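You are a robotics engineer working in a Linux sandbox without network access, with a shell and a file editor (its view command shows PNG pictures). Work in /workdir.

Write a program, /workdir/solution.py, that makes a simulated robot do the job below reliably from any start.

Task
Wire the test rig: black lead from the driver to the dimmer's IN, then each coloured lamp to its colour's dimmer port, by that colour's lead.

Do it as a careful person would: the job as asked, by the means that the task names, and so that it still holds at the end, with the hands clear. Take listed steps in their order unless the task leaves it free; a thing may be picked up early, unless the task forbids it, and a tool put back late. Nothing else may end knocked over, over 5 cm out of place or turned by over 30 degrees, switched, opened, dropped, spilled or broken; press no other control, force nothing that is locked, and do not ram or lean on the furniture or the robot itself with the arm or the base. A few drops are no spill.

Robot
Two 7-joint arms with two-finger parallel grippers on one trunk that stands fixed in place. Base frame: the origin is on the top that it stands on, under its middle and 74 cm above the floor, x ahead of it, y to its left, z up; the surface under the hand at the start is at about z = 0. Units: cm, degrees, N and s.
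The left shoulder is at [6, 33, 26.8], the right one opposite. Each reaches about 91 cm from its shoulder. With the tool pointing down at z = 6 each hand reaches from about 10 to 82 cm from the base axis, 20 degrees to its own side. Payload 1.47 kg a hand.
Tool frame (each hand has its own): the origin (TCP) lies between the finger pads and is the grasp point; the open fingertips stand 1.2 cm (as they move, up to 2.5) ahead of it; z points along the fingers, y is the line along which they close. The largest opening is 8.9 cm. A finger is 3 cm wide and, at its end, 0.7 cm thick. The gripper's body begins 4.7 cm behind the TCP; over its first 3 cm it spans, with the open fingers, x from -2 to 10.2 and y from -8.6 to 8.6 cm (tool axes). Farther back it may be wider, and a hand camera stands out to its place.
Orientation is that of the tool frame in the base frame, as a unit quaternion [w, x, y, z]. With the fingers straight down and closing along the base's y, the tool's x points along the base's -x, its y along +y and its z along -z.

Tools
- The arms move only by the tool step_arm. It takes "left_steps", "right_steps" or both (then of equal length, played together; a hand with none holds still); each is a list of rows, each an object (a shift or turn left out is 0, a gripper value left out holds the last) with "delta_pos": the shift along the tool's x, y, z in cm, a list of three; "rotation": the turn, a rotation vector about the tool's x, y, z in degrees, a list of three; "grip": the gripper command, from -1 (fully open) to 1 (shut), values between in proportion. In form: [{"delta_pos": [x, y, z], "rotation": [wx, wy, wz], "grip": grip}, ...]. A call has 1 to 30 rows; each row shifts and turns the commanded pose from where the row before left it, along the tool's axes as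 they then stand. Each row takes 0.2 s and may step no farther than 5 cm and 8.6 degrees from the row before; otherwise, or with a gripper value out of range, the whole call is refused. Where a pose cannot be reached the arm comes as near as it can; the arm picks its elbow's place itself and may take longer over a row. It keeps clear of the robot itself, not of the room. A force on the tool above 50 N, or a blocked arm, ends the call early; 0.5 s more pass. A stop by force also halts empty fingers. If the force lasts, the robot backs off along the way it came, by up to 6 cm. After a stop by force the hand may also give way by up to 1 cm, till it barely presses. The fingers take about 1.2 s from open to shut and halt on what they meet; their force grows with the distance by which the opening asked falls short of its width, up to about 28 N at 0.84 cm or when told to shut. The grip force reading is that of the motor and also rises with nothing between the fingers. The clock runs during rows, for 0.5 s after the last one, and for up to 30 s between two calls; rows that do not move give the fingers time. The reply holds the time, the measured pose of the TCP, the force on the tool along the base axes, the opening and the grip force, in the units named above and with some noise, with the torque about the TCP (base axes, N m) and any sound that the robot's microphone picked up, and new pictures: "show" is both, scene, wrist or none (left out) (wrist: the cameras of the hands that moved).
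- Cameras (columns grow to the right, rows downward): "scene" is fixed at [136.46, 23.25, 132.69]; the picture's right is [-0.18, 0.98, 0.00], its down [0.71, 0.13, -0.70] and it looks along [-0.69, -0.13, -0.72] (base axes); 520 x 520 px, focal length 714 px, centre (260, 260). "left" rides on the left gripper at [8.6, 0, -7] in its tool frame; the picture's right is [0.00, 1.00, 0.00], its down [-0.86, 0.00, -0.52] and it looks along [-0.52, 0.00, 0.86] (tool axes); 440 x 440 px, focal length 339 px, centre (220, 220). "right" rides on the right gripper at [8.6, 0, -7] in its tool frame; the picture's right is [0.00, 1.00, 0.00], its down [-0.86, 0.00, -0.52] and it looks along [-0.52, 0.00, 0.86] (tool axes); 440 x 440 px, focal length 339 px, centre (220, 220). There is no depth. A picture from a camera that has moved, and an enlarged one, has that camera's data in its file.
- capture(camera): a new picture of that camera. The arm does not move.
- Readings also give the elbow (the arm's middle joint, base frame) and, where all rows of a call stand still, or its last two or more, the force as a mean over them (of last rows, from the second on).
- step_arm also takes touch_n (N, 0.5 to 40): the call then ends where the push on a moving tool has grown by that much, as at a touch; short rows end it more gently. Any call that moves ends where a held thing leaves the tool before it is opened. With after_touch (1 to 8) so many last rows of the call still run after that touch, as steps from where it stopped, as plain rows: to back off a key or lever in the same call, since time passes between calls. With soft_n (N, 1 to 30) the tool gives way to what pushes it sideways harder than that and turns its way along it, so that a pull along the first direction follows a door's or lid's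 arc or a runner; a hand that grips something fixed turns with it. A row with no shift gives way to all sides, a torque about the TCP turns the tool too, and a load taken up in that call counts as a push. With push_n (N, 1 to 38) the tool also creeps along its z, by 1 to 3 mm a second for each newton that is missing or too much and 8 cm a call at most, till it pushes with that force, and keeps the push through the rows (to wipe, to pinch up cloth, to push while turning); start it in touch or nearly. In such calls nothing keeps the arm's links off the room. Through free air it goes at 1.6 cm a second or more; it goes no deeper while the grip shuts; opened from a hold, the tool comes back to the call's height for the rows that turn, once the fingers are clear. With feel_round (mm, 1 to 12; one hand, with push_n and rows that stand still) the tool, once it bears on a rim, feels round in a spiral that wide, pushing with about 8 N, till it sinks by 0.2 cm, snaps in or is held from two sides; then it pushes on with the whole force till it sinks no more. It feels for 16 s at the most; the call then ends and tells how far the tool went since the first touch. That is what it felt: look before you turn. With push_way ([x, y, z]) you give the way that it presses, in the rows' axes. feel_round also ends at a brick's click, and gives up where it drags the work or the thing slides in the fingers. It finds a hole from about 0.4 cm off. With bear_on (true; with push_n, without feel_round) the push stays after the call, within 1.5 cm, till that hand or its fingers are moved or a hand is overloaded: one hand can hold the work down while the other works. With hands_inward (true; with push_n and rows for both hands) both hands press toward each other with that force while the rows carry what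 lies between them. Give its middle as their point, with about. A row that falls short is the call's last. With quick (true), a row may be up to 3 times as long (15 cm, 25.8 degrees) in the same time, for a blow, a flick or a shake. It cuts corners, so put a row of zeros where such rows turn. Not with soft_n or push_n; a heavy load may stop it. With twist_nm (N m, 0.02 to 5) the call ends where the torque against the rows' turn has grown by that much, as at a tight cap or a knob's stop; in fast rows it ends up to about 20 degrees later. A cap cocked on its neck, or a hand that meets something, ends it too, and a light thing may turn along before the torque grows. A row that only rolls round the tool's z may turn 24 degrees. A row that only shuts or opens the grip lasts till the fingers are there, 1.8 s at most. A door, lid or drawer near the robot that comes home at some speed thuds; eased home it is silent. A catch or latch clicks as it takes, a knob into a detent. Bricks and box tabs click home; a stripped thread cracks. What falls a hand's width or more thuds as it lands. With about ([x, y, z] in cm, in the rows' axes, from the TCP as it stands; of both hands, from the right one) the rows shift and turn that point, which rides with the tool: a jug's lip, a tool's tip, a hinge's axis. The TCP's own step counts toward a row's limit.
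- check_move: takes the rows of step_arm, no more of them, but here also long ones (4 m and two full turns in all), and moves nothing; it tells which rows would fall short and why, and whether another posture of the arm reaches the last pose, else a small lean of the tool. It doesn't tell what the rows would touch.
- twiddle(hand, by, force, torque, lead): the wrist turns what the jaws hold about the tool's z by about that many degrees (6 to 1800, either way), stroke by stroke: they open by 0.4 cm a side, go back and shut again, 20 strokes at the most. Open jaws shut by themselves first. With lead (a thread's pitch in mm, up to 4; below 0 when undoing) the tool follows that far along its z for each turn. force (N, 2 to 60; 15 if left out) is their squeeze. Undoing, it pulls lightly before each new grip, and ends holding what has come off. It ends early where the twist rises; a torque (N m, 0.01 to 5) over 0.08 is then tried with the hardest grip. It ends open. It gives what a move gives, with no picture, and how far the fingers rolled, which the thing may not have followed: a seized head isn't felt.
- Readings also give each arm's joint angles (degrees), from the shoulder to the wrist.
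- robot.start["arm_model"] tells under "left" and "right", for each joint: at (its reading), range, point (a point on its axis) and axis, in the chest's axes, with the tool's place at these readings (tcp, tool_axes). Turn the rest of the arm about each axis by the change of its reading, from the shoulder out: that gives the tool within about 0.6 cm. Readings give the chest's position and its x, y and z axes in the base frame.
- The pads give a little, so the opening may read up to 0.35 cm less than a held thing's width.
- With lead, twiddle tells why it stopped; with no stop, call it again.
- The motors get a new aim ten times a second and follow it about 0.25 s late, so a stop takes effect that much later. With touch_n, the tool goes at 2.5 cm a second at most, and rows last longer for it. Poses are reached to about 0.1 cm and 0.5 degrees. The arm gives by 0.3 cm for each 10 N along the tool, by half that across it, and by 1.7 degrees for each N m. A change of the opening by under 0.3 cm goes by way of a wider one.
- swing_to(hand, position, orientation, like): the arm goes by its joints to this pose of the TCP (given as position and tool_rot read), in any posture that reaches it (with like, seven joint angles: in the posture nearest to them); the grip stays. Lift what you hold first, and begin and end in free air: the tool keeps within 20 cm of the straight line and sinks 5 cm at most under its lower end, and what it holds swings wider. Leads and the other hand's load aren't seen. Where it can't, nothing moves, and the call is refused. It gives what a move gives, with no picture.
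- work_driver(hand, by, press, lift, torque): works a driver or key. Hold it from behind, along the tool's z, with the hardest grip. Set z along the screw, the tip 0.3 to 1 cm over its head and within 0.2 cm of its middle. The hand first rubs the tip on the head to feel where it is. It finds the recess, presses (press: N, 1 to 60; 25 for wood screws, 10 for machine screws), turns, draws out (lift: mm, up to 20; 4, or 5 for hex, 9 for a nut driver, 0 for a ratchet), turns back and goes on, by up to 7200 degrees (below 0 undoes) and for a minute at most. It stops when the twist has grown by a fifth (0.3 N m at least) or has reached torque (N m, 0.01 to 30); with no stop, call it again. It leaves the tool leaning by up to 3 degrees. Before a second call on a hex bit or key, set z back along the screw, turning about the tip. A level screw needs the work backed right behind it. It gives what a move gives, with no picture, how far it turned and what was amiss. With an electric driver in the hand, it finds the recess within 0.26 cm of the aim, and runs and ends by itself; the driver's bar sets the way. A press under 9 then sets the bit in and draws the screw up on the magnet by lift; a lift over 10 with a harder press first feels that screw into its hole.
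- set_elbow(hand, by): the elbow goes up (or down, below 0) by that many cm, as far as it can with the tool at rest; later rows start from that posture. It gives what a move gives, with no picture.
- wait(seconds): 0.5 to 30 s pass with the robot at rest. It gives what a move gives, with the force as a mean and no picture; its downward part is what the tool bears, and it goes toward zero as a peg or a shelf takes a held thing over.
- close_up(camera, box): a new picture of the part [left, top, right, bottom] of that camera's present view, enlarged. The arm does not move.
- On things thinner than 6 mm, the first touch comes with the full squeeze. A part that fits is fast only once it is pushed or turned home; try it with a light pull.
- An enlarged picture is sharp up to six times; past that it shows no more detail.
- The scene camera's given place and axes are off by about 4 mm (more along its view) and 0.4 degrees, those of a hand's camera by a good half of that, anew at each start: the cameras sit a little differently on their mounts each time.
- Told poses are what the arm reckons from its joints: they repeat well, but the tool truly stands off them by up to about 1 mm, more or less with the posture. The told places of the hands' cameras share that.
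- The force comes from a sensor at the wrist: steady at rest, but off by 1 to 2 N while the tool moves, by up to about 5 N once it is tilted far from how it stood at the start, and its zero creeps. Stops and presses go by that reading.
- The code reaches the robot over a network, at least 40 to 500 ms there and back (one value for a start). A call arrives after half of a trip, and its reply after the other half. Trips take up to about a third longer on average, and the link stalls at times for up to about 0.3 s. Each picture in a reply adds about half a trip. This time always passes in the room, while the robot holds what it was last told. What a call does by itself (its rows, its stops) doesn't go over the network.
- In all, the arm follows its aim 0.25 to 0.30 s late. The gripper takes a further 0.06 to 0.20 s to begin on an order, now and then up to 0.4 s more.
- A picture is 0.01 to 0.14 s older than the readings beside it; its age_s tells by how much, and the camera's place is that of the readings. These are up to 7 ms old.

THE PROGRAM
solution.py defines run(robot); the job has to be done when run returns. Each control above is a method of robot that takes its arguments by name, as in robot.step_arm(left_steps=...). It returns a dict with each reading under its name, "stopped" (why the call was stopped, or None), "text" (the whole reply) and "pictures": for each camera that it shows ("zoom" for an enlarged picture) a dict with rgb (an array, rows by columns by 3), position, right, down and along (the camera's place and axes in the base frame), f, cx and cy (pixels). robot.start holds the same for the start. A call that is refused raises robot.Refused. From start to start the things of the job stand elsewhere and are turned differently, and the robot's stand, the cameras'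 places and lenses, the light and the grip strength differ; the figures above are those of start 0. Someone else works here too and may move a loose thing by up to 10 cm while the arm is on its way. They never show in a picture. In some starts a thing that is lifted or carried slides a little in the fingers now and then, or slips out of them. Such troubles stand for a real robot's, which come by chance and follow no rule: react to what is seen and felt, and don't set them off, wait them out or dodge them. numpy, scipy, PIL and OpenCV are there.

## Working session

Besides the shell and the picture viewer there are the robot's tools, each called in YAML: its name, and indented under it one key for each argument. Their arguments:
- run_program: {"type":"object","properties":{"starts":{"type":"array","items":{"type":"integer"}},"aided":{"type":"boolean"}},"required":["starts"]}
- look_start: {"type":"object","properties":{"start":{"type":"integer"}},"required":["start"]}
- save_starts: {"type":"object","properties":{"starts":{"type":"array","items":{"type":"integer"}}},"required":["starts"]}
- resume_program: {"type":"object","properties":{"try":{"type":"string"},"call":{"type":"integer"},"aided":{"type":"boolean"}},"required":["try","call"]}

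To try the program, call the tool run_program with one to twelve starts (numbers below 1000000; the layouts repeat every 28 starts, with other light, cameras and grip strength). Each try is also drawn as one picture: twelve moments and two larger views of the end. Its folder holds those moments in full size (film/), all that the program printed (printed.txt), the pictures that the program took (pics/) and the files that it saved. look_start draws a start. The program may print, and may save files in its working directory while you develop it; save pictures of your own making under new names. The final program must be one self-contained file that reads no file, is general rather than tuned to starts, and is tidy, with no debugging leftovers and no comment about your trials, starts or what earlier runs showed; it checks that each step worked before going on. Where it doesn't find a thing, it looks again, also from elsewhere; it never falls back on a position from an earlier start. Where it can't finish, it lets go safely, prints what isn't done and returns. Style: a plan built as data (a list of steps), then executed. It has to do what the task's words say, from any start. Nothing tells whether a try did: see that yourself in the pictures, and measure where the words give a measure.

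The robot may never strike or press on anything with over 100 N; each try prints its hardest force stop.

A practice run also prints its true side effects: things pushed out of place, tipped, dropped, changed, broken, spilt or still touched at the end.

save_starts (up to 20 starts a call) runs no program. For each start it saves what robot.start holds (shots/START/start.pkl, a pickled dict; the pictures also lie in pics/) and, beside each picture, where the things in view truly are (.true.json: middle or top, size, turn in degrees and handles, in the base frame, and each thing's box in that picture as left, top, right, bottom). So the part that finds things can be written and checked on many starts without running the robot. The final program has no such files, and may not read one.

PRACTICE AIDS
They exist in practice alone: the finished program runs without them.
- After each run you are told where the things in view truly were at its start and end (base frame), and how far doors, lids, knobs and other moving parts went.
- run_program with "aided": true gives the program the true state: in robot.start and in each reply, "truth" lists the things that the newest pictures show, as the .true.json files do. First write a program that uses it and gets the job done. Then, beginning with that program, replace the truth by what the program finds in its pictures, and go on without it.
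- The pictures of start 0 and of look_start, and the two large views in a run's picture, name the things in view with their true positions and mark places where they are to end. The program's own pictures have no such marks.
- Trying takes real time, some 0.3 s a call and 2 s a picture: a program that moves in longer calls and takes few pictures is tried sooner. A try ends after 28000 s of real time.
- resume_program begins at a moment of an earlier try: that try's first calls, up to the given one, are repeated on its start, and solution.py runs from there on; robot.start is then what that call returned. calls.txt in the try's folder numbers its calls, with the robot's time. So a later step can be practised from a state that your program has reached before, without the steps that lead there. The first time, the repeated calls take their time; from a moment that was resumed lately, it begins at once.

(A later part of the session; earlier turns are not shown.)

```bash
cd /workdir && cat src/d_grasp.py src/e_hand.py
```

```text
# ---------------------------------------------------------------- grasps

FULL_OPENING = 8.9
FINGER_REACH = 2.48     # fingertips ahead of the TCP when they are nearly shut
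OVERHANG = 0.65         # the plug's middle is held this far ahead of the fingers' middle
WORK_TILT = 5.0
STIFF_POINTS = 14       # so much of a lead's path moves as one piece with the plug
DEVICE_SIZES = {"lamp": (3.15, 9.3), "driver": (4.1, 8.0), "dimmer": (2.7, 7.3)}     # reach beside a socket, height


@dataclass
class Pose:
    position: np.ndarray
    yaw: float
    tilt: float = 0.0
    roll: float = 0.0

    @property
    def axes(self):
        return tool_axes(self.yaw, self.tilt, self.roll)

    def moved(self, shift):
        return Pose(self.position + shift, self.yaw, self.tilt, self.roll)


@dataclass
class Grasp:
    pose: Pose
    opening: float
    width: float    # of what is taken
    cost: float


def gripper_points(opening):
    """Points on the outside of the fingers, their linkage and the camera, in the tool frame."""
    behind_tip = np.arange(0.0, 8.1, 0.5)
    outer = opening / 2 + np.interp(behind_tip, (0, 1.3, 1.5, 3.5, 4.0, 5.5, 6.7), (0.7, 0.7, 1.3, 1.5, 1.9, 3.35, 5.1))
    fingers = [[x * (1.0 if back < 4 else 1.3), share * y, FINGER_REACH - back]
               for back, y in zip(behind_tip, outer) for x in (-1.5, 0, 1.5) for share in np.linspace(-1, 1, 7)]
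    return np.vstack([fingers, lattice(np.linspace(2, 10.2, 8), (-2.1, 0, 2.1), (-4.7, -6.5))])


def hits_rig(rig, filled, pose, opening):
    """Whether the gripper, at the pose or on its way down to it, meets the rig or a plug that sits in it."""
    points = gripper_points(opening)
    points = np.vstack([points - [0, 0, back] for back in (0, 1, 2, 3, 4)]) @ pose.axes.T + pose.position
    out, along, height = rig.local(points).T
    hit = (out < 0.65) & (height < 1.35) & (along > rig.ends[0] - 0.5) & (along < rig.ends[1] + 0.5)
    for name, socket in rig.sockets.items():
        aside = np.abs(along - rig.local(socket)[1])
        half_width, top = DEVICE_SIZES[name[1]]
        hit |= (out < 0.25) & (aside < half_width + 0.35) & (height < 7.6)
        hit |= (out < 0.0) & (aside < half_width - 0.3) & (height < top + 0.3)
        if name in filled:
            hit |= (out < 4.8) & (aside < 1.3) & (np.abs(height - socket[2]) < 1.3)
    return hit.any()


def resting_pose(spot, yaw, tilt, roll, opening, clearance):
    """The pose with the fingertips' middle over the spot and their lowest corner at the clearance."""
    axes = tool_axes(yaw, tilt, roll)
    corners = lattice((-1.5, 1.5), (-opening / 2 - 0.7, opening / 2 + 0.7), (0,)) @ axes.T
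    height = clearance - corners[:, 2].min()
    tips = spot + axes[:, 2] * (height - spot[2]) / axes[2, 2]
    return Pose(tips - FINGER_REACH * axes[:, 2], yaw, tilt, roll)


def under_fingers(top, image, spot, yaw, inner, opening):
    """The area (cm2) of the image that lies where the fingers come down and close."""
    across = np.arange(inner, opening / 2 + 0.85, 0.1)
    cells = lattice(np.arange(-1.6, 1.65, 0.1), np.r_[across, -across], (0,))
    return top.value(image, cells @ turn("z", yaw).T + spot).sum() * 0.01


def plug_grasps(top, plug, bold=False):
    """Ways to take the plug by its body, camera on the lead's side, the best first.

    The fingers may shut over a lead that lies flat on the table; only bold grasps risk one that may be raised.
    """
    if top.crossed(plug, -1.3, 1.3, 0.45):
        return []
    apart = 1 - cv2.dilate(top.outline(plug), disk(2))
    thin, thick = (image * apart for image in top.clutter())
    if not bold:
        thick = np.maximum(thick, thin if top.crossed(plug, -4.5, -1.3, 0.1) else top.wired(plug.colour))
    yaw = plug.yaw + 180
    grasps = []
    for opening, aside in ((2.9, 0.0), (2.3, 0.0), (2.3, 0.22), (2.3, -0.22), (4.2, 0.0)):
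        spot = plug.middle + OVERHANG * heading(yaw) + aside * heading(yaw + 90)
        if under_fingers(top, thick, spot, yaw, 0.6, opening) > 0.08:
            continue
        leads = under_fingers(top, thin, spot, yaw, 0.6, opening)
        for tilt, roll in product((WORK_TILT, 16.0), (0, 6, -6, 12, -12)):
            pose = resting_pose(spot, yaw, tilt, roll, opening, 0.15)
            cost = abs(roll) / 7 + (tilt - WORK_TILT) / 3 + abs(opening - 2.9) + 2 * abs(aside)
            if leads > 0.15:
                high = resting_pose(spot, yaw, tilt, 0, opening, 0.48)
                pose, cost = pose.moved(max(0.0, high.position[2] - pose.position[2]) * UP), cost + 1.5 + leads
            if not hits_rig(top.rig, top.filled, pose, opening):
                grasps.append(Grasp(pose, opening, PLUG_WIDTH, cost))
    return sorted(grasps, key=lambda grasp: grasp.cost)


def too_near(rig, plug):
    """Whether the plug lies so near the rig that the gripper has to lean far over to take it."""
    spot = plug.middle - OVERHANG * heading(plug.yaw)
    return all(hits_rig(rig, (), resting_pose(spot, plug.yaw + 180, WORK_TILT, roll, 2.9, 0.15), 2.9) for roll in (0, 7, -7))


def lead_grasps(top, plug, path):
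    """Ways to take the lead, by the plug's tail or farther along its path, the best first."""
    own = cv2.dilate(top.outline(plug), disk(2))
    cv2.polylines(own, [np.int32(np.round(top.cell(path)))], False, 1, 7)
    others = np.max([top.masks[c] > 0.5 for c in HUES if c != plug.colour], 0)
    thin, thick = (image * (1 - own) for image in top.clutter())
    crowd = 8.0 * np.maximum(thin, others) + 8.0 * top.wired(plug.colour) + 25.0 * thick
    options = []
    for opening, roll in product((1.9, 1.4), (0, 7, -7, 14, -14, 20, -20, 26, -26)):
        spot = plug.middle - (PLUG_HALF + 1.9) * heading(plug.yaw)
        options.append((spot, plug.yaw + 180, roll, opening, 0.8, opening * abs(roll) / 8 + 1.9 - opening))
    for i in range(4, len(path) - 3):
        bare = top.value(top.masks[plug.colour], np.linspace(path[i - 3:i + 3], path[i - 2:i + 4], 4)) > 0.4
        course = yaw_of(path[i + 3] - path[i - 3])
        to_rig = np.clip(wrap(2 * (yaw_of(top.rig.axes[1]) - course)) / 2, -20, 20)
        for (opening, outward), skew in product(((1.9, 0.0), (1.3, 0.0), (1.3, 0.25)), (0, to_rig)):
            cost = 0.25 * i + 10 * (1 - bare.mean()) + 3 * (1.9 - opening + outward) + 0.1 * abs(skew)
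            spot = path[i - 2:i + 3].mean(0) + outward * top.rig.normal
            options.append((spot, course + skew, 0.0, opening + 0.03 * abs(skew), LEAD_WIDTH, cost))
    grasps = []
    for spot, yaw, roll, opening, width, cost in options:
        pose = resting_pose(spot, yaw, 0.0, roll, opening, 0.04)
        if not hits_rig(top.rig, top.filled, pose, opening):
            grasps.append(Grasp(pose, opening, width, cost + under_fingers(top, crowd, spot, yaw, 0.05, opening)))
    return sorted(grasps, key=lambda grasp: grasp.cost)


def towed(plug, path, shift):
    """Where the plug comes to lie when the far end of the path is drawn by the shift: (middle, yaw)."""
    if len(path) <= STIFF_POINTS:
        return plug.middle + shift, plug.yaw
    joints = np.vstack([path[-7:6:-16], plug.middle]) * [1, 1, 0]
    links = np.linalg.norm(np.diff(joints, axis=0), axis=1)
    for _ in range(12):
        joints[0] += shift / 12
        for i, link in enumerate(links):
            joints[i + 1] = joints[i] + link * unit(joints[i + 1] - joints[i])
    return joints[-1] + plug.middle[2] * UP, yaw_of(joints[-1] - joints[-2])


def clearing_shift(tops, plug, path, far_end, anchored):
    """The shift of the path's last point that leaves the plug in the open and disturbs the least."""
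    rig, grip, onward = tops[0].rig, path[-1], unit(path[-1] - plug.middle)
    area = lattice(np.arange(-3.5, 3.1, 0.25), np.arange(-2.75, 2.8, 0.25), (0,))
    crowds, gaps = [], []
    for top in tops:
        thin, thick = top.clutter()
        wired = top.wired(plug.colour)
        crowds.append((thin + 3 * thick + 3 * wired) * (cv2.dilate(top.masks[plug.colour], disk(3)) < 0.5))
        gaps.append(cv2.distanceTransform(1 - wired, cv2.DIST_L2, 3).clip(0, 30) * top.CELL)

    def cost(shift):
        middle, yaw = towed(plug, path, shift)
        points = area @ turn("z", yaw).T + middle
        total = 0.2 * np.linalg.norm(shift) + 40 * np.max([t.value(c, points) for t, c in zip(tops, crowds)], 0).mean()
        gap = np.min([t.value(g, np.linspace(grip, grip + shift, 40) + 2 * UP, 3.0) for t, g in zip(tops, gaps)], 0)
        total += 25 * (1 - (gap.min() + 0.1) / (gap[0] + 0.1))
        total += sum(1.5 * max(0.0, 8 - out) + 3 * max(0.0, out - 22) for out in rig.local(np.array([middle, grip + shift]))[:, 0])
        places = [middle, grip + shift]
        if anchored:
            slack = max(np.linalg.norm(grip - far_end), 25 - len(path) / 2)
            total += 3 * max(0.0, np.linalg.norm(grip + shift - far_end) - slack)
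        elif far_end is not None:
            chord = unit(far_end - grip)
            places.append(far_end + chord * (shift @ chord))
        if len(path) > STIFF_POINTS:
            total += 5 * max(0.0, -shift @ onward)
        return total + sum(2 * max(0.0, rig.ends[0] + 1 - y, y - rig.ends[1] + 3) for y in rig.local(np.array(places))[:, 1])

    return min((distance * heading(yaw) for yaw in range(0, 360, 15) for distance in (3, 4.5, 6, 8, 11, 14, 18)), key=cost)


# ---------------------------------------------------------------- the plug in the hand

HAND_BOX = (140, 215, 300, 375)


@dataclass
class Hold:
    """Where a plug's middle is in the tool frame, and the tilt of the tool at which the plug is level."""
    x: float
    z: float
    tilt: float

    @property
    def middle(self):
        return np.array([self.x, 0.0, self.z])

    def is_sound(self):
        return -1.7 < self.x < -0.1 and 0.5 < self.z < 2.8 and -3 < self.tilt < 25


def plug_edges():
    """Edges of a plug that cross the picture, as weight and spots (x back, y, z down, rounding toward the pin's side)."""
    def rim(side, ys):
        return [(side * (0.31 - PLUG_HALF), y, side * (0.31 - PLUG_WIDTH / 2), side * np.sqrt(0.31 ** 2 - max(abs(y) - 0.39, 0) ** 2))
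                for y in np.outer(ys, (-1, 1)).flat]

    def arc(x, radius, angles):
        return [(x, radius * np.sin(a), radius * np.cos(a), 0.0) for a in np.radians(angles)]

    pin = [(0.25 - PIN_TIP, y, 0.0, np.sqrt(0.25 ** 2 - y ** 2)) for y in (-0.12, -0.04, 0.04, 0.12)]
    return [(0.35, rim(1, (0.33, 0.4, 0.47))), (0.3, rim(-1, (0.46, 0.53))), (0.12, pin),
            (0.08, arc(PLUG_HALF + 1.0, 0.29, (-50, 50, 150, 180, 210))), (0.15, arc(PLUG_HALF, 0.45, range(140, 221, 20)))]


def in_hand_pixels(view, shift, holds, spots):
    """Pixels of the plug's spots for each of the holds (x, z, tilt)."""
    x, y, z, rounding = np.array(spots).T
    cos, sin = np.cos(np.radians(holds[:, 2:])), np.sin(np.radians(holds[:, 2:]))
    points = np.stack(np.broadcast_arrays(holds[:, :1] + cos * x + sin * z, y, holds[:, 1:2] - sin * x + cos * z), -1)
    return tool_pixels(view, shift, points + np.outer(rounding, CAMERA_AXES[1]))


def find_hold(view, shift, colour, expected):
    """How the plug sits between the fingers, or None if no plug of the colour is seen there."""
    rgb = cv2.GaussianBlur(view.rgb, (0, 0), sigmaX=2.0, sigmaY=1.3)
    slope = np.linalg.norm(np.gradient(np.log(rgb + 25), axis=0), axis=2)
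    edges = np.float32(slope / (slope + 0.04) * (slope / (cv2.dilate(slope, np.ones((9, 1))) + 1e-6)))
    prior = np.array([expected.x, expected.z, expected.tilt])

    def best_of(holds):
        fit = sum(weight * view.at(in_hand_pixels(view, shift, holds, spots), edges).mean(1)
                  for weight, spots in plug_edges())
        doubt = 0.05 * np.log1p((((holds - prior) / [0.5, 0.12, 3.0]) ** 2).sum(1))
        return holds[np.argmax(fit - doubt)], fit[np.argmax(fit - doubt)], np.max(fit - doubt)

    slides = lattice(np.arange(-1.5, 1.5, 0.025), np.arange(-0.96, 1.0, 0.04), (0,))
    hold, fit, _ = max((best_of(prior + slides + [0, 0, pitch]) for pitch in np.arange(-30, 31, 1.5)), key=lambda r: r[2])
    back = [(x, y, -PLUG_WIDTH / 2, 0.0) for x in np.linspace(-1.2, 1.8, 12) for y in (-0.3, 0.0, 0.3)]
    share = looks_like(view.at(in_hand_pixels(view, shift, hold[None], back))[0], colour).mean()
    LOG("hold", hold, fit, share)
    return Hold(*hold) if fit > 0.4 and share > 0.55 else None
```

```bash
cd /workdir && cat src/f_arms.py src/z_dev.py
```

```text
# ---------------------------------------------------------------- arms

SIDE = {"left": 1.0, "right": -1.0}
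OTHER = {"left": "right", "right": "left"}
ELBOW_UP = [0, -30, 0, 120, 0, 80, 0]


class Setback(Exception):
    """A step did not work out and has to be taken up again."""


class Arms:
    """Moves the hands through poses given in the base frame."""

    def __init__(self, robot):
        self.robot = robot
        self.state = robot.start
        self.shut = set()
        self.sounds = ""
        self.camera_shift = {hand: np.zeros(3) for hand in SIDE}
        self.shoulder = {hand: np.array(robot.start["arm_model"][hand]["point"][0]) + robot.start["chest position"]
                         for hand in SIDE}

    def bearing(self, hand, position):
        return yaw_of(position - self.shoulder[hand])

    def span(self, hand, position):
        return np.linalg.norm((position - self.shoulder[hand])[:2])

    def wrist_yaw(self, hand, position, yaw):
        """The same yaw, counted so that it lies within the wrist's range."""
        bearing = self.bearing(hand, position)
        return bearing + wrap(yaw - bearing)

    def pose(self, hand):
        w, x, y, z = self.state[hand + "_tool_rot"]
        upright = Rotation.from_quat([x, y, z, w]) * Rotation.from_euler("x", 180, degrees=True)
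        yaw, roll, tilt = upright.as_euler("ZXY", degrees=True)
        position = np.array(self.state[hand + "_position"], float)
        return Pose(position, self.wrist_yaw(hand, position, yaw), tilt, roll)

    def opening(self, hand):
        return self.state[hand + "_gripper_width"]

    def force(self, hand):
        return np.array(self.state[hand + "_force"], float)

    def step(self, rows, **options):
        self.state = self.robot.step_arm(**{hand + "_steps": r for hand, r in rows.items()}, **options)
        self.sounds += str(self.state.get("heard") or "")
        return self.state

    def heard(self, sound):
        """Whether the sound came since it was last asked for."""
        before, self.sounds = self.sounds, self.sounds.replace(sound, "")
        return before != self.sounds

    def rows(self, hand, waypoints, pace):
        rows, here = [], self.pose(hand)
        for goal in waypoints:
            start = np.array([*here.position, here.yaw, here.tilt, here.roll])
            change = np.array([*goal.position, goal.yaw, goal.tilt, goal.roll]) - start
            count = int(max(np.linalg.norm(change[:3]) / pace, np.linalg.norm(change[3:]) / 7.0)) + 1
            for i in range(1, count + 1):
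                values = start + change * i / count
                there = Pose(values[:3], *values[3:])
                rows.append({"delta_pos": (here.axes.T @ (there.position - here.position)).tolist(),
                             "rotation": Rotation.from_matrix(here.axes.T @ there.axes).as_rotvec(degrees=True).tolist()})
                here = there
        return rows

    def move(self, paths, pace=4.5, opening=None, **options):
        """Takes each hand through its waypoints; tells whether all arrived."""
        rows = {hand: self.rows(hand, waypoints, pace) for hand, waypoints in paths.items()}
        count = max(map(len, rows.values()))
        for hand in rows:
            rows[hand] += [{}] * (count - len(rows[hand]))
            if opening is not None:
                rows[hand][0]["grip"] = 1 - 2 * opening / FULL_OPENING
        for first in range(0, count, 30):
            if self.step({hand: r[first:first + 30] for hand, r in rows.items()}, **options)["stopped"]:
                break
        return all(self.is_at(hand, waypoints[-1]) for hand, waypoints in paths.items())

    def is_at(self, hand, goal):
        pose = self.pose(hand)
        angle = np.degrees(Rotation.from_matrix(pose.axes.T @ goal.axes).magnitude())
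        return np.linalg.norm(pose.position - goal.position) < 0.5 and angle < 3

    def go(self, hand, *waypoints, **options):
        if not (self.move({hand: waypoints}, **options)
                or not self.state["stopped"] and self.move({hand: waypoints[-1:]}, **options)):
            raise Setback(f"the {hand} hand did not arrive ({self.state['stopped'] or 'out of reach'})")

    def nudge(self, hand, shift):
        self.step({hand: [{"delta_pos": (self.pose(hand).axes.T @ shift).tolist()}]})

    def open(self, hand, opening):
        self.shut.discard(hand)
        self.step({hand: [{"grip": 1 - 2 * opening / FULL_OPENING}]})

    def close(self, hand):
        self.shut.add(hand)
        self.step({hand: [{"grip": 1.0}, {}]}, soft_n=6)

    def holds(self, hand, widths):
        return widths[0] < self.opening(hand) < widths[1] and self.state[hand + "_finger_force"] > 8

    def reaches(self, hand, *waypoints):
        rows = self.rows(hand, waypoints, 4.5)
        return len(rows) > 30 or "short" not in self.robot.check_move(**{hand + "_steps": rows})["text"]

    def swing(self, hand, pose):
        x, y, z, w = Rotation.from_matrix(pose.axes).as_quat().tolist()
        with suppress(self.robot.Refused):
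            self.state = self.robot.swing_to(hand=hand, position=pose.position.tolist(), orientation=[w, x, y, z],
                                             like=ELBOW_UP)

    def picture(self, hand, box=None):
        if box is None:
            return self.robot.capture(camera=hand)["pictures"][hand]
        return self.robot.close_up(camera=hand, box=[int(b) for b in box])["pictures"]["zoom"]

    def view_of(self, hand, picture):
        tool = np.array([picture["right"], picture["down"], picture["along"]]).T @ CAMERA_AXES
        return View(picture, tool @ self.camera_shift[hand])

    def look(self, hand, box=None):
        return self.view_of(hand, self.picture(hand, box))


import pickle, sys, traceback
_log, _lines, _tag, _st = [], [], [None], {"n": 0, "t": 0, "pics": 0}
np.set_printoptions(precision=2, suppress=True, legacy="1.25")
def LOG(*a):
    import re
    s = " ".join(str(x) for x in a)
    s = re.sub(r"(\.\d\d)\d+", r"\1", s).replace("array", "")
    _lines.append(f"[{_st['n']} p{_st['pics']-1} t{_st['t']:.0f}] " + s)
def TAG(*a): _tag[0] = tuple(x.socket if isinstance(x, Step) else x for x in a)
class _Proxy:
    def __init__(s, r): s._r = r; s.start = r.start; s.Refused = r.Refused; s.last = r.start
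    def __getattr__(s, name):
        def call(**kw):
            _st["n"] += 1
            rep = getattr(s._r, name)(**kw)
            if "time" in rep: _st["t"] = rep["time"]; s.last = rep
            if rep.get("heard") and rep.get("heard") != "snap": LOG("HEARD", rep["heard"])
            if rep.get("stopped") and "feel_round" not in kw: LOG("STOP", rep["stopped"][:110])
            if name == "check_move" and "short" in rep["text"]: LOG("CHECK", rep["text"][:200])
            _st["pics"] += len(rep.get("pictures", {}))
            f = sys._getframe(1); names = []
            while f: names.append(f.f_code.co_name); f = f.f_back
            who = [n for n in names if n in Job.__dict__]
            j = _st.get("job")
            _log.append((([n for n in who if n not in ("top_view", "look_down")] or [""])[0], dict(rep, call=name, kw=kw, n=_st["n"], info=_tag[0], state={k: v for k, v in s.last.items() if k not in ("pictures", "truth")},
                        shift=dict(j.arms.camera_shift), filled=set(j.filled), rig=j.rig and (dict(j.rig.sockets), j.rig.normal))))
            _tag[0] = None
            return rep
        return call
_run, _init = run, Job.__init__
def _init2(s, r): _init(s, r); _st["job"] = s
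Job.__init__ = _init2
def run(robot):
    try:
        _run(_Proxy(robot))
    except Exception:
        LOG(traceback.format_exc()); raise
    finally:
        pickle.dump(_log, open("log.pkl", "wb")); open("log.txt", "w").write("\n".join(_lines) + "\n")
```

```bash
cd /workdir && cat src/g_job.py
```

```text
# ---------------------------------------------------------------- the job

@dataclass(frozen=True)
class Step:
    """To lay out a lead draws its plugs clear of the rig; to plug it in puts one into its socket on the device."""
    action: str
    colour: str
    device: str = ""

    @property
    def socket(self):
        return self.colour, self.device

    def __str__(self):
        return f"{self.action} the {self.colour} lead" + (f" at the {self.device}" if self.device else "")


PLAN = [
    *(Step("lay out", colour) for colour in ("blue", "red", "yellow", "black")),
    Step("plug in", "black", "driver"), Step("plug in", "black", "dimmer"),
    *(Step("plug in", colour, device) for colour in ("yellow", "red", "blue") for device in ("lamp", "dimmer")),
]
SOCKETS = [step.socket for step in PLAN if step.device]
TRIES = {"lay out": 5, "plug in": 12}

HOVER_HEIGHT = 13.0
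CARRY_HEIGHT = 8.5
READY_OPENING = 2.9
PLUG_HELD = (1.15, 1.46)
LEAD_HELD = (0.1, 1.1)


def name_sockets(candidates):
    """The best candidate for each socket; of the two black ones, the dimmer's is next to its coloured ports."""
    sockets, black = {}, []
    for _, name, place in sorted(candidates, key=lambda c: -c[0]):
        if name[0] != "black":
            sockets.setdefault(name, place)
        elif all(np.linalg.norm(place - other) > 3 for other in black):
            black.append(place)
    ports = [place for name, place in sockets.items() if name[1] == "dimmer"]
    if ports and len(black) >= 2:
        black = sorted(black[:2], key=lambda place: min(np.linalg.norm(place - port) for port in ports))
        sockets["black", "dimmer"], sockets["black", "driver"] = black
    return sockets


def face_normal(sockets, about):
    places = np.array(list(sockets.values())) * [1, 1, 0]
    normal = np.cross(UP, np.linalg.svd(places - places.mean(0))[2][0])
    return normal * np.sign(normal @ about)


def pinpoint_socket(view, place, normal):
    """The middle of the socket that lies about at the place, from a near view."""
    spotted = [c for c in spot_sockets(view, normal) if np.linalg.norm(c[2] - place) < 2]
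    if spotted:
        place = max(spotted, key=lambda c: c[0])[2]
    rim = plate_rim(view, place, normal)
    LOG("socket (", place, rim is not None)
    if rim is None:
        return place

    def misfit(shift):
        centre = place + [*shift, 0]
        return np.linalg.norm(view.on_plane(rim, centre, normal) - centre, axis=1) - SOCKET_RADIUS

    return place + [*least_squares(misfit, [0.0, 0.0]).x, 0]


def near_any(place, places, distance):
    return any(np.linalg.norm((place - other)[:2]) < distance for other in places)


@dataclass
class Record:
    """What the earlier tries of a step came to."""
    tries: int = 0
    freed: int = 0
    snags: int = 0
    mirages: list = field(default_factory=list)     # where a plug seemed to be, but was not
    misses: list = field(default_factory=list)      # where the plug could not be taken
    bad_spots: list = field(default_factory=list)   # where the lead could not be taken
    short_arm: str = ""                             # the hand that last failed to reach
    occupancy: float = 1.0                          # how much of the seated plug can be seen
    reason: str = "its turn did not come"


class Job:
    def __init__(self, robot):
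        self.robot = robot
        self.arms = Arms(robot)
        self.lookouts = {hand: Pose(np.array([43.0, 4.5 + 20.5 * side, 32.0]), 0.0) for hand, side in SIDE.items()}
        self.rig = None
        self.done = set()
        self.doubted = set()
        self.records = defaultdict(Record)
        self.tops, self.surveyed = [], None

    @property
    def filled(self):
        return {step.socket for step in self.done | self.doubted if step.device}

    # -- looking

    def find_rig(self):
        arms = self.arms
        for hand in SIDE:
            arms.swing(hand, self.lookouts[hand])
        pictures, candidates = [], []
        for shift in ((0, 0, 0), (-3, 10, -8), (-3, -10, -8), (10, 0, 0), (5, 15, 0), (5, -20, 0)):
            arms.move({hand: [self.lookouts[hand].moved(shift)] for hand in SIDE}, opening=FULL_OPENING)
            for hand in SIDE:
                pictures.append((hand, arms.picture(hand)))
                candidates += spot_sockets(View(pictures[-1][1]), heading(0))
            sockets = name_sockets(candidates)
            if len(sockets) == len(SOCKETS):
                break
        else:
            raise Setback("the rig's sockets were not all found")
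        normal = face_normal(sockets, heading(0))
        names = sorted(sockets, key=lambda name: sockets[name][1])
        near = {}
        for pair in zip(names[4:], names[:4]):
            arms.move({hand: [Pose(sockets[name] + 10 * normal + 6 * UP, yaw_of(normal), 25.0)]
                       for hand, name in zip(SIDE, pair)})
            near.update({name: (hand, arms.picture(hand)) for hand, name in zip(SIDE, pair)})
        pictures += near.values()
        for hand in SIDE:
            arms.camera_shift[hand] = camera_shift([p for h, p in pictures if h == hand], arms.opening(hand))
        sockets = {name: pinpoint_socket(arms.view_of(*near[name]), sockets[name], normal) for name in names}
        self.rig = rig = Rig(sockets, face_normal(sockets, normal))
        self.lookouts = {hand: Pose(rig.world([19.0, np.mean(rig.ends) + 20.5 * side, 32.0]), yaw_of(rig.normal))
                         for hand, side in SIDE.items()}

    def rising_to(self, hand, goal):
        """Waypoints that bring the empty hand up first and then to the goal."""
        pose = self.arms.pose(hand)
        return [pose.moved(max(0.0, HOVER_HEIGHT - pose.position[2]) * UP), goal]

    def top_view(self, hand):
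        return TopView(self.arms.look(hand), self.rig, self.filled)

    def look_down(self, shift=(0, 0, 0)):
        arms = self.arms
        goals = {hand: self.lookouts[hand].moved(shift) for hand in SIDE}
        arms.move({hand: self.rising_to(hand, goal) for hand, goal in goals.items()}, opening=READY_OPENING)
        for hand, goal in goals.items():
            if not arms.is_at(hand, goal):
                arms.swing(hand, goal)
        return [self.top_view(hand) for hand in SIDE]

    def survey(self):
        """Looks over the table, and puts in doubt the steps whose plugs may have come out."""
        if self.arms.state is self.surveyed:
            return
        self.tops = self.look_down()
        self.surveyed = self.arms.state
        popped = self.arms.heard("pop")
        for step in [step for step in self.done if step.device]:
            occupancy = max(top.occupancy(step.socket) for top in self.tops)
            if occupancy < 0.93: LOG("OCCUPANCY", step, occupancy)
            if popped or occupancy < self.records[step].occupancy - 0.16:
                self.records[step].occupancy = occupancy
                self.done.remove(step)
                self.doubted.add(step)

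    def loose_plugs(self, step):
        """The loose plugs of the step's lead, from as many places as it takes to see them."""
        wanted = 2 - sum(colour == step.colour for colour, _ in self.filled)
        plugs, tops = [], self.tops
        for shift in ((-6, 12, -6), (-6, -14, -6), (6, 0, -8), None):
            for plug in sorted((p for top in tops for p in top.plugs(step.colour)), key=lambda p: -p.score):
                if not near_any(plug.middle, [p.middle for p in plugs], 2):
                    plug.score -= 0.3 * near_any(plug.middle, self.records[step].mirages, 1)
                    plugs.append(plug)
            if shift is None or sum(plug.score > 0.58 for plug in plugs) >= wanted:
                break
            tops = self.look_down(shift)
            self.tops = self.tops + tops
        LOG("survey", plugs)
        return sorted(plugs, key=lambda p: -p.score)[:wanted]

    def choose_hand(self, step, *places):
        def effort(hand):
            return max(self.arms.span(hand, place) for place in places) + 30 * (hand == self.records[step].short_arm)

        return min(SIDE, key=effort)

    def hover(self, hand, plug):
        position = plug.middle * [1, 1, 0] + 1.5 * heading(plug.yaw) + HOVER_HEIGHT * UP
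        position = position + max(0.0, 4 - self.rig.local(position)[0]) * self.rig.normal
        bearing = self.arms.bearing(hand, position)
        return Pose(position, bearing + np.clip(wrap(plug.yaw + 180 - bearing), -160, 160))

    def approach(self, step, hand, plug, *places):
        """Brings the hand over the plug and the other hand clear of all the places; finds the plug again from there."""
        other = OTHER[hand]
        lookout = self.lookouts[other]
        room = max(SIDE[other] * (place - lookout.position)[1] for place in (plug.middle, *places)) + 30
        parked = lookout.moved([0, SIDE[other] * np.clip(room, 0, 18), 0])
        for _ in range(3):
            self.arms.move({hand: [self.hover(hand, plug)], other: [parked]})
            top = self.top_view(hand)
            found = top.plugs(plug.colour)
            LOG("close", found)
            if not found:
                self.records[step].mirages.append(plug.middle)
                raise Setback("the plug is not where it was seen")
            before, plug = plug, max(found, key=lambda p: p.score - 0.02 * np.linalg.norm(p.middle - plug.middle))
            if np.linalg.norm(plug.middle - before.middle) < 2.5 and abs(wrap(plug.yaw - before.yaw)) < 25:
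                break
        return top, plug

    # -- taking hold and letting go

    def take(self, step, hand, grasps):
        """Goes down in the first grasp that the arm reaches and shuts the hand, unless it lands on something."""
        arms = self.arms
        for grasp in grasps[:8]:
            pose = grasp.pose
            pose.yaw = arms.wrist_yaw(hand, pose.position, pose.yaw)
            above, near = (pose.moved(-back * pose.axes[:, 2]) for back in (8.0, 2.0))
            if not arms.reaches(hand, above, pose):
                self.records[step].short_arm = hand
                continue
            LOG("grasp", hand, grasp)
            arms.go(hand, above, near, pace=2.5, opening=grasp.opening)
            arms.move({hand: [pose]}, pace=0.5, touch_n=6)
            LOG("down", arms.pose(hand).position[2] - pose.position[2], arms.force(hand))
            if arms.pose(hand).position[2] < pose.position[2] + 0.4:
                sink = (grasp.opening - grasp.width - 0.2) / 2 * abs(np.tan(np.radians(pose.roll)))
                if sink > 0.06:
                    arms.open(hand, grasp.width + 0.2)
                    arms.move({hand: [pose.moved(sink * pose.axes[:, 2])]}, touch_n=6)
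                arms.close(hand)
            LOG("width", arms.opening(hand), arms.state[hand + "_finger_force"])
            return grasp
        return None

    def let_go(self, hand):
        """Opens the hand a little and draws it back along its fingers."""
        arms = self.arms
        if hand in arms.shut:
            arms.open(hand, min(arms.opening(hand) + 1.0, FULL_OPENING))
        pose = arms.pose(hand)
        if pose.position[2] < HOVER_HEIGHT - 3:
            arms.move({hand: [pose.moved((pose.position[2] - HOVER_HEIGHT + 1) * pose.axes[:, 2])]}, pace=2.5)

    def put_down(self, hand):
        """Lowers what the hand may be carrying to the table, clear of the rig, and lets go."""
        arms = self.arms
        pose = arms.pose(hand)
        if hand in arms.shut and arms.opening(hand) > LEAD_HELD[0] and pose.position[2] > 4:
            away = pose.moved(max(0.0, 9 - self.rig.local(pose.position)[0]) * self.rig.normal)
            arms.move({hand: [away]}, pace=1.0)
            arms.move({hand: [away.moved((3.0 - away.position[2]) * UP)]}, pace=0.5, touch_n=4)
        self.let_go(hand)

    def free_plug(self, step, hand, top, plug, far_end):
        """Draws a plug that the fingers cannot get at into the open, by its lead."""
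        arms, record = self.arms, self.records[step]
        record.freed += 1

        def options():
            path = top.trace(plug)
            return path, [g for g in lead_grasps(top, plug, path) if not near_any(g.pose.position, record.bad_spots, 1.5)]

        path, grasps = options()
        if not grasps or grasps[0].cost > 6:
            out, along, _ = self.rig.local(plug.middle - 10 * heading(plug.yaw))
            arms.move({hand: self.rising_to(hand, Pose(self.rig.world([max(out + 3, 9), along, 27]), yaw_of(self.rig.normal)))})
            top = self.top_view(hand)
            path, grasps = options()
        grasp = self.take(step, hand, grasps)
        if grasp is None:
            raise Setback("neither the plug nor its lead can be got at")
        if not arms.holds(hand, LEAD_HELD):
            record.bad_spots.append(grasp.pose.position)
            raise Setback("the lead could not be taken")
        pose = arms.pose(hand)
        path = path[:np.argmin(np.linalg.norm(path - pose.position, axis=1)) + 1]
        anchored = any(colour == step.colour for colour, _ in self.filled)
        shift = clearing_shift(self.tops, plug, path, far_end, anchored)
        LOG("shift", shift, towed(plug, path, shift))
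        lifted = pose.moved(1.7 * UP)
        arms.go(hand, lifted, lifted.moved(shift), pace=0.5, touch_n=6)
        arms.move({hand: [pose.moved(shift + 0.3 * UP)]}, pace=0.5, touch_n=4)
        self.let_go(hand)

    def pick_up(self, step):
        """Takes the step's plug; gives the hand and how it holds the plug."""
        arms, record, socket = self.arms, self.records[step], self.rig.sockets[step.socket]
        other_socket = next(self.rig.sockets[name] for name in SOCKETS if name[0] == step.colour and name != step.socket)
        plugs = sorted(self.loose_plugs(step), key=lambda p: (p.score > 0.45, p.middle @ (socket - other_socket)))
        if not plugs:
            raise Setback("no loose plug is in sight")
        hand = self.choose_hand(step, plugs[-1].middle, socket)
        top, plug = self.approach(step, hand, plugs[-1], socket)
        grasps = [] if near_any(plug.middle, record.misses, 1.5) else plug_grasps(top, plug, bold=record.freed >= 3)
        if self.take(step, hand, grasps) is None:
            record.misses.clear()
            self.free_plug(step, hand, top, plug, plugs[0].middle if len(plugs) == 2 else other_socket)
            raise Setback("the plug first had to be drawn into the open")
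        record.misses.append(plug.middle)
        if not arms.holds(hand, PLUG_HELD):
            raise Setback("the plug was not gripped squarely")
        pose = arms.pose(hand)
        middle = plug.middle * [1, 1, np.cos(np.radians(pose.roll)) + abs(np.sin(np.radians(pose.roll)))]
        x, _, z = pose.axes.T @ (middle - pose.position)
        self.carry(step, hand, pose.moved(pose.axes[:, 2] * (CARRY_HEIGHT - pose.position[2]) / pose.axes[2, 2]))
        record.misses.clear()
        return hand, Hold(x, z, pose.tilt)

    def carry(self, step, hand, *waypoints):
        """Moves the held plug; stops where its lead snags, before another plug is pulled out."""
        arms, record = self.arms, self.records[step]
        for _ in range(2):
            arrived = arms.move({hand: waypoints}, pace=1.5, touch_n=min(7 + 2 * record.snags, 20))
            if not arms.holds(hand, (PLUG_HELD[0], 2 * PLUG_WIDTH)):
                raise Setback("the plug slipped out of the fingers")
            if arrived:
                return
            waypoints = waypoints[-1:]
            if not arms.state["stopped"]:
                record.short_arm = hand
            elif np.linalg.norm(arms.force(hand)) > 4:
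                record.snags += 1
                break
        raise Setback("the plug could not be carried to its socket")

    def check_hold(self, step, hand, hold):
        TAG("held", hand, hold.middle, hold.tilt, step)
        hold = find_hold(self.arms.look(hand, HAND_BOX), self.arms.camera_shift[hand], step.colour, hold)
        if hold is None or not hold.is_sound():
            raise Setback("the plug does not sit well in the fingers")
        return hold

    # -- plugging in

    def facing(self, step, hold, gap, rise=0.0):
        """The pose that puts the held plug's pin in front of the step's socket by the gap."""
        middle = self.rig.sockets[step.socket] + (PIN_TIP + gap) * self.rig.normal + rise * UP
        pose = Pose(middle, yaw_of(self.rig.normal), hold.tilt)
        return pose.moved(-pose.axes @ hold.middle)

    def push(self, hand, force, **options):
        """Presses the held plug toward the rig; tells whether it snapped in."""
        arms = self.arms
        arms.heard("snap")
        arms.step({hand: [{}] * 10}, push_n=force, push_way=(arms.pose(hand).axes.T @ -self.rig.normal).tolist(), **options)
        LOG("push", arms.state.get("heard"), arms.force(hand), [v for k, v in arms.state.items() if "since" in k])
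        return arms.heard("snap")

    def resists_pull(self, hand):
        arms, normal = self.arms, self.rig.normal
        pressing = max(0.0, arms.force(hand) @ normal)
        arms.nudge(hand, (0.22 + 0.025 * pressing) * normal)
        pull = -arms.force(hand) @ normal
        arms.nudge(hand, -0.22 * normal)
        LOG("pull", pull)
        return pull > 2 and arms.holds(hand, (PLUG_HELD[0], 2 * PLUG_WIDTH))

    def insert(self, step):
        arms = self.arms
        hand, hold = self.pick_up(step)
        self.carry(step, hand, self.facing(step, hold, 5.5, 2.4))
        for search in (5, 8, 8):
            hold = self.check_hold(step, hand, hold)
            arms.go(hand, self.facing(step, hold, 1.5, 2.0), self.facing(step, hold, 0.8), pace=1.2)
            hold = self.check_hold(step, hand, hold)
            arms.go(hand, self.facing(step, hold, 0.6))
            snapped = self.push(hand, 17, feel_round=search)
            depth = (self.facing(step, hold, 0.0).position - arms.pose(hand).position) @ self.rig.normal
            LOG("depth", depth)
            if not snapped and 0.45 < depth < 1.3:
                snapped = self.push(hand, 24)
            if snapped and self.resists_pull(hand):
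                self.records[step].occupancy = 1.0
                self.let_go(hand)
                return
            arms.go(hand, arms.pose(hand).moved(2.5 * self.rig.normal), self.facing(step, hold, 5.5, 2.4), pace=1.0)
            arms.heard("pop")
        raise Setback("the plug did not go home")

    def reseat(self, step):
        """Takes a plug that still sits in its socket, presses it home and tries it."""
        arms, socket = self.arms, self.rig.sockets[step.socket]
        self.doubted.discard(step)
        hand = self.choose_hand(step, socket)
        other = OTHER[hand]
        pose = self.facing(step, Hold(-OVERHANG - 0.15, 2.1, WORK_TILT), PLUG_HALF - PIN_TIP)
        arms.move({hand: [pose.moved(7 * UP)], other: [self.lookouts[other].moved([0, 12 * SIDE[other], 0])]})
        arms.go(hand, pose, pace=0.5, touch_n=6)
        arms.close(hand)
        if not arms.holds(hand, (PLUG_HELD[0], 2 * PLUG_WIDTH)):
            raise Setback("the plug is out of its socket")
        self.push(hand, 17)
        if not self.resists_pull(hand):
            raise Setback("the plug has come loose")
        self.let_go(hand)

    # -- the plan

    def lay_out(self, step):
        plugs = sorted(self.loose_plugs(step), key=lambda p: (not too_near(self.rig, p), self.rig.local(p.middle)[0]))
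        if plugs and too_near(self.rig, plugs[0]):
            hand = self.choose_hand(step, plugs[0].middle)
            top, plug = self.approach(step, hand, plugs[0], plugs[0].middle - 15 * heading(plugs[0].yaw))
            self.free_plug(step, hand, top, plug, plugs[1].middle if len(plugs) == 2 else None)
            raise Setback("a plug first had to be drawn into the open")

    def plug_in(self, step):
        if step in self.doubted:
            self.reseat(step)
        else:
            self.insert(step)

    def next_step(self, plan):
        """The first step that is still to do; no lamp is wired while the black lead is not in."""
        for step in plan:
            if step not in self.done:
                if self.records[step].tries < TRIES[step.action]:
                    return step
                if step.device and step.colour == "black":
                    break
        return None

    def free_hands(self):
        for hand in SIDE:
            with suppress(self.robot.Refused):
                self.put_down(hand)

    def execute(self, plan):
        actions = {"lay out": self.lay_out, "plug in": self.plug_in}
        self.survey()
        while step := self.next_step(plan):
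            self.records[step].tries += 1
            try:
                LOG("STEP", step)
                actions[step.action](step)
                self.done.add(step)
            except (Setback, self.robot.Refused) as setback:
                LOG("SETBACK", setback)
                self.records[step].reason = str(setback)
                self.free_hands()
            self.survey()

    def stand_clear(self):
        self.free_hands()
        with suppress(self.robot.Refused):
            self.arms.move({hand: self.rising_to(hand, self.lookouts[hand]) for hand in SIDE})


def run(robot):
    job = Job(robot)
    try:
        job.find_rig()
        job.execute(PLAN)
    except (Setback, robot.Refused) as setback:
        print(f"Cannot go on: {setback}.")
    finally:
        job.stand_clear()
    left = [step for step in PLAN if step.device and step not in job.done]
    for step in left:
        print(f"Not done: {step} ({job.records[step].reason}).")
    if not left:
        print("The rig is wired.")
```

```bash
cd /workdir && ls runs | tail -20; cat story.py; cat lg.sh; cat ev.sh; ./lg.sh 014_start32 | cut -c1-220 | sed -n 1,90p
```

```text
007_start7
008_start1
008_start4
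009_start15
009_start4
010_start4
011_start15
011_start19
011_start20
011_start22
011_start4
011_start6
012_start6
013_start6
014_start32
014_start34
014_start43
014_start47
014_start48
014_start50
import pickle,sys,numpy as np,cv2
from solution import View
log=pickle.load(open('runs/'+sys.argv[1]+'/log.pkl','rb')); a,b=map(int,sys.argv[2:4]); K=6
X,Yg=np.meshgrid(np.arange(21,52,1/K),np.arange(-38,50,1/K),indexing='ij'); G=np.stack([X,Yg,0*X+0.7],-1)
px=lambda p:(int((p[1]+38)*K),int((p[0]-21)*K))
ims=[];pend=[];last={}
for t,r in log:
    if not a<=r['n']<=b: continue
    if t=='survey' and r['call']=='capture':
        pend.append(View(*r['pictures'].values()))
        if 'right' in r['pictures'] and len(pend)>=2:
            l,rr=pend[-2:]; im=np.uint8(np.where((Yg<(l.origin[1]+rr.origin[1])/2)[...,None],rr.sample(G),l.sample(G))).copy(); pend=[]; last={}
            cv2.putText(im,str(r['n']),(3,180),0,0.5,(255,0,255),1); ims.append(im)
    elif ims and r['call']=='step_arm' and t in('take','free_plug','put_down'):
        for h in('left','right'):
            p=r[h+'_position']
            if h+'_steps' in r['kw'] and p[2]<4.6:
                if h in last: cv2.line(ims[-1],px(last[h]),px(p),(0,255,0),1)
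                else: cv2.circle(ims[-1],px(p),3,(255,0,255),1)
                last[h]=p
while len(ims)%3: ims.append(ims[0]*0)
cv2.imwrite('v/a.png',np.vstack([np.hstack(ims[i:i+3]) for i in range(0,len(ims),3)])[:,:,::-1])
#!/bin/bash
# compact log
grep -v "socket (" runs/$1/log.txt | sed -E "s/Plug\(colour='([a-z]{3})[a-z]*', middle=\(\[ *([-0-9.]+) *, *([-0-9.]+) *, *[-0-9. ]+\]\), yaw=(-?[0-9]+)[.0-9]*, score=([0-9.]+)\)/\1(\2,\3,\4,\5)/g; s/Grasp\(pose=Pose\(position=\(//; s/Step\(colour=//; s/; the commanded pose.*(measured one|got|now l)//; s/stopped in row [0-9]+ //; s/it sank and bears again, or is held from two sides/sank/; s/the force on the tool changed by as much as was asked/touch/; s/opening=/o/; s/cost=/c/; s/yaw=/y/; s/tilt=/t/; s/roll=/r/; s/  +/ /g" | cut -c1-170
#!/bin/bash
# only the eventful steps
for r in "$@"; do r=$(basename $r); echo "== $r"; ./lg.sh $r | awk '/STEP/{s=$0; sub(/STEP /,"",s); sub(/ the /," ",s); sub(/ lead( at the)?/,"",s)} /SETBACK|HEARD|OCCUP|CHECK|Trace|Error|limit|left the tool/{ $1="";$2="";$3=""; sub(/ +SETBACK/,""); sub(/(a|the) plug first had to be drawn into the open/,"FREED"); print s ":" $0}'; done
[20 p11 t26] STEP lay out the blue lead
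[20 p11 t26] survey [blu(43.48,37.11,90,0.87), blu(42.67,-1.79,-90,0.84)]
[20 p11 t26] STEP lay out the red lead
[20 p11 t26] survey [red(31.01,28.72,90,0.87), red(31.43,-23.36,-90,0.85)]
[20 p11 t26] STEP lay out the yellow lead
[20 p11 t26] survey [yel(27.01,40.19,91,0.88), yel(27.09,-11.96,-88,0.88)]
[22 p12 t30] close [yel(27.,40.1,90,0.89)]
[23 p12 t30] grasp left [28.07, 36.7 , 2.88]), y-90.00, t0.0, r-26), o1.4, width=0.8, c5.05)
[25 p12 t34] down -0.06 [ 0.3 -0.2 0.7]
[28 p12 t38] width 0.0 15.5
[28 p12 t38] SETBACK the lead could not be taken
[33 p14 t44] STEP lay out the yellow lead
[33 p14 t44] survey [yel(27.03,-11.93,-90,0.86), yel(26.86,40.2,90,0.83)]
[35 p15 t48] close [yel(26.79,40.12,88,0.88)]
[38 p16 t52] grasp left [27.11, 32.14, 2.52]), y-83.99, t0.0, r0.0), o1.9, width=0.4, c2.75)
[40 p16 t58] down 0.0 [ 0.4 -0.3 0.4]
[41 p16 t59] width 0.36 20.9
[41 p16 t59] shift [ 5.8 -1.55 0. ] (([32.58, 38.57, 0.7 ]), 88.5)
[43 p16 t65] STOP (left hand): touchi
[45 p16 t68] SETBACK a plug first had to be drawn into the open
[48 p18 t72] STEP lay out the yellow lead
[48 p18 t72] survey [yel(32.81,39.05,93,0.90), yel(27.06,-11.97,-90,0.86)]
[50 p19 t76] close [yel(27.14,-12.01,-89,0.87)]
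[51 p19 t76] grasp right [26.88, -7.52, 2.52]), y90.03, t0.0, r0.0), o2.05, width=0.4, c1.52)
[53 p19 t80] STOP (right hand): touch
[53 p19 t80] down 0.20 [ 0.3 -0.3 1. ]
[54 p19 t82] width 0.32 21.4
[54 p19 t82] shift [ 9.53 -5.5 0. ] (([ 36.66, -17.51, 0.7 ]), -89.25)
[58 p19 t92] SETBACK a plug first had to be drawn into the open
[61 p21 t95] STEP lay out the yellow lead
[61 p21 t95] survey [yel(32.42,34.35,90,0.89), yel(36.26,-17.44,-93,0.88)]
[61 p21 t95] STEP lay out the black lead
[61 p21 t95] survey [bla(40.76,-8.48,-90,0.84), bla(41.14,30.56,90,0.80)]
[61 p21 t95] STEP plug in the black lead at the driver
[61 p21 t95] survey [bla(40.76,-8.48,-90,0.84), bla(41.14,30.56,90,0.80)]
[63 p22 t99] close [bla(40.82,-8.42,-88,0.88)]
[64 p22 t99] grasp right [40.8 , -7.6 , 2.75]), y91.5, t5.0, r0), o2.9, width=1.4, c0.0)
[66 p22 t103] down 0.02 [ 0.3 0.3 -0.5]
[67 p22 t104] width 1.4 20.3
[70 p23 t112] hold [-0.69 2.23 3.44] 0.69 1.0
[72 p24 t115] hold [-0.66 2.23 4.94] 0.65 1.0
[74 p24 t120] push snap [ 1.5 0.5 -0.5] [[-0.9, 0.05, -0.06]]
[74 p24 t120] depth 1.46
[76 p24 t122] pull 4.69
[81 p26 t126] OCCUPANCY plug in the black lead at the driver 0.88
[81 p26 t126] STEP plug in the black lead at the dimmer
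[81 p26 t126] survey [bla(41.84,15.6,87,0.71)]
[83 p27 t130] close [bla(41.86,15.56,85,0.69)]
[84 p27 t130] grasp left [41.8 , 14.74, 3.08]), y-94.5, t5.0, r0), o2.9, width=1.4, c2.84)
[86 p27 t134] down -0.02 [-0.1 -0.1 -0.3]
[87 p27 t135] width 1.4 21.1
[90 p28 t146] hold [-0.61 2.52 5.19] 0.74 1.0
[92 p29 t149] hold [-0.64 2.56 5.19] 0.63 1.0
[94 p29 t154] push snap [ 1.1 -0.1 -0.1] [[-0.96, 0.12, -0.03]]
[94 p29 t154] depth 1.49
[96 p29 t156] pull 3.50
[101 p31 t161] STEP plug in the yellow lead at the lamp
[101 p31 t161] survey [yel(32.47,34.37,89,0.90), yel(36.29,-17.43,-92,0.85)]
[103 p32 t165] close [yel(32.4,34.29,88,0.86)]
[106 p33 t169] grasp left [32.78, 23.81, 2.52]), y-85.49, t0.0, r0.0), o1.9, width=0.4, c4.35)
[108 p33 t175] down 0.04 [ 0.1 -0.3 0.3]
[109 p33 t176] width 0.36 20.9
[109 p33 t176] shift [6. 0. 0.] (([33.53, 32.36, 0.7 ]), 132.07)
[113 p33 t184] SETBACK the plug first had to be drawn into the open
[116 p35 t188] OCCUPANCY plug in the black lead at the driver 0.91
[116 p35 t188] STEP plug in the yellow lead at the lamp
[116 p35 t188] survey [yel(35.56,33.9,114,0.88), yel(36.27,-17.42,-90,0.85)]
[118 p36 t191] close [yel(35.53,33.79,112,0.88)]
[119 p36 t191] grasp left [35.85, 33.02, 2.75]), y-67.50, t5.0, r0), o2.9, width=1.4, c0.0)
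[121 p36 t194] down 0.01 [ 0.3 -0.1 0.4]
[122 p36 t196] width 1.4 20.8
[125 p37 t202] hold [-0.67 2.06 5.18] 0.62 1.0
[127 p38 t204] hold [-0.72 2.14 5.18] 0.63 1.0
[129 p38 t210] push snap [ 1. -0.2 -0.7] [[-0.81, 0.03, 0.12]]
[129 p38 t210] depth 1.43
[131 p38 t212] pull 4.39
[136 p40 t217] OCCUPANCY plug in the black lead at the driver 0.91
[136 p40 t217] STEP plug in the yellow lead at the dimmer
[136 p40 t217] survey [yel(37.3,-6.52,-99,0.85)]
[138 p41 t220] close [yel(37.4,-6.54,-98,0.85)]
[139 p41 t220] grasp right [37.99, -1.08, 2.52]), y83.75, t0.0, r0.0), o1.9, width=0.4, c1.5)
[141 p41 t224] down 0.04 [ 0.6 0.4 -0.3]
[142 p41 t225] width 0.36 20.7
[142 p41 t225] shift [0. 8. 0.] (([37.4 , 1.46, 0.7 ]), -98.25)
[146 p41 t234] SETBACK the plug first had to be drawn into the open
[149 p43 t238] STEP plug in the yellow lead at the dimmer
[149 p43 t238] survey [yel(37.05,1.5,-102,0.88)]
[151 p44 t242] close [yel(37.23,1.6,-101,0.90)]
[152 p44 t242] grasp left [37.39, 2.42, 2.75]), y78.74, t5.0, r0), o2.9, width=1.4, c0.0)
[154 p44 t245] down 0.01 [ 0.2 -0.4 0. ]
```

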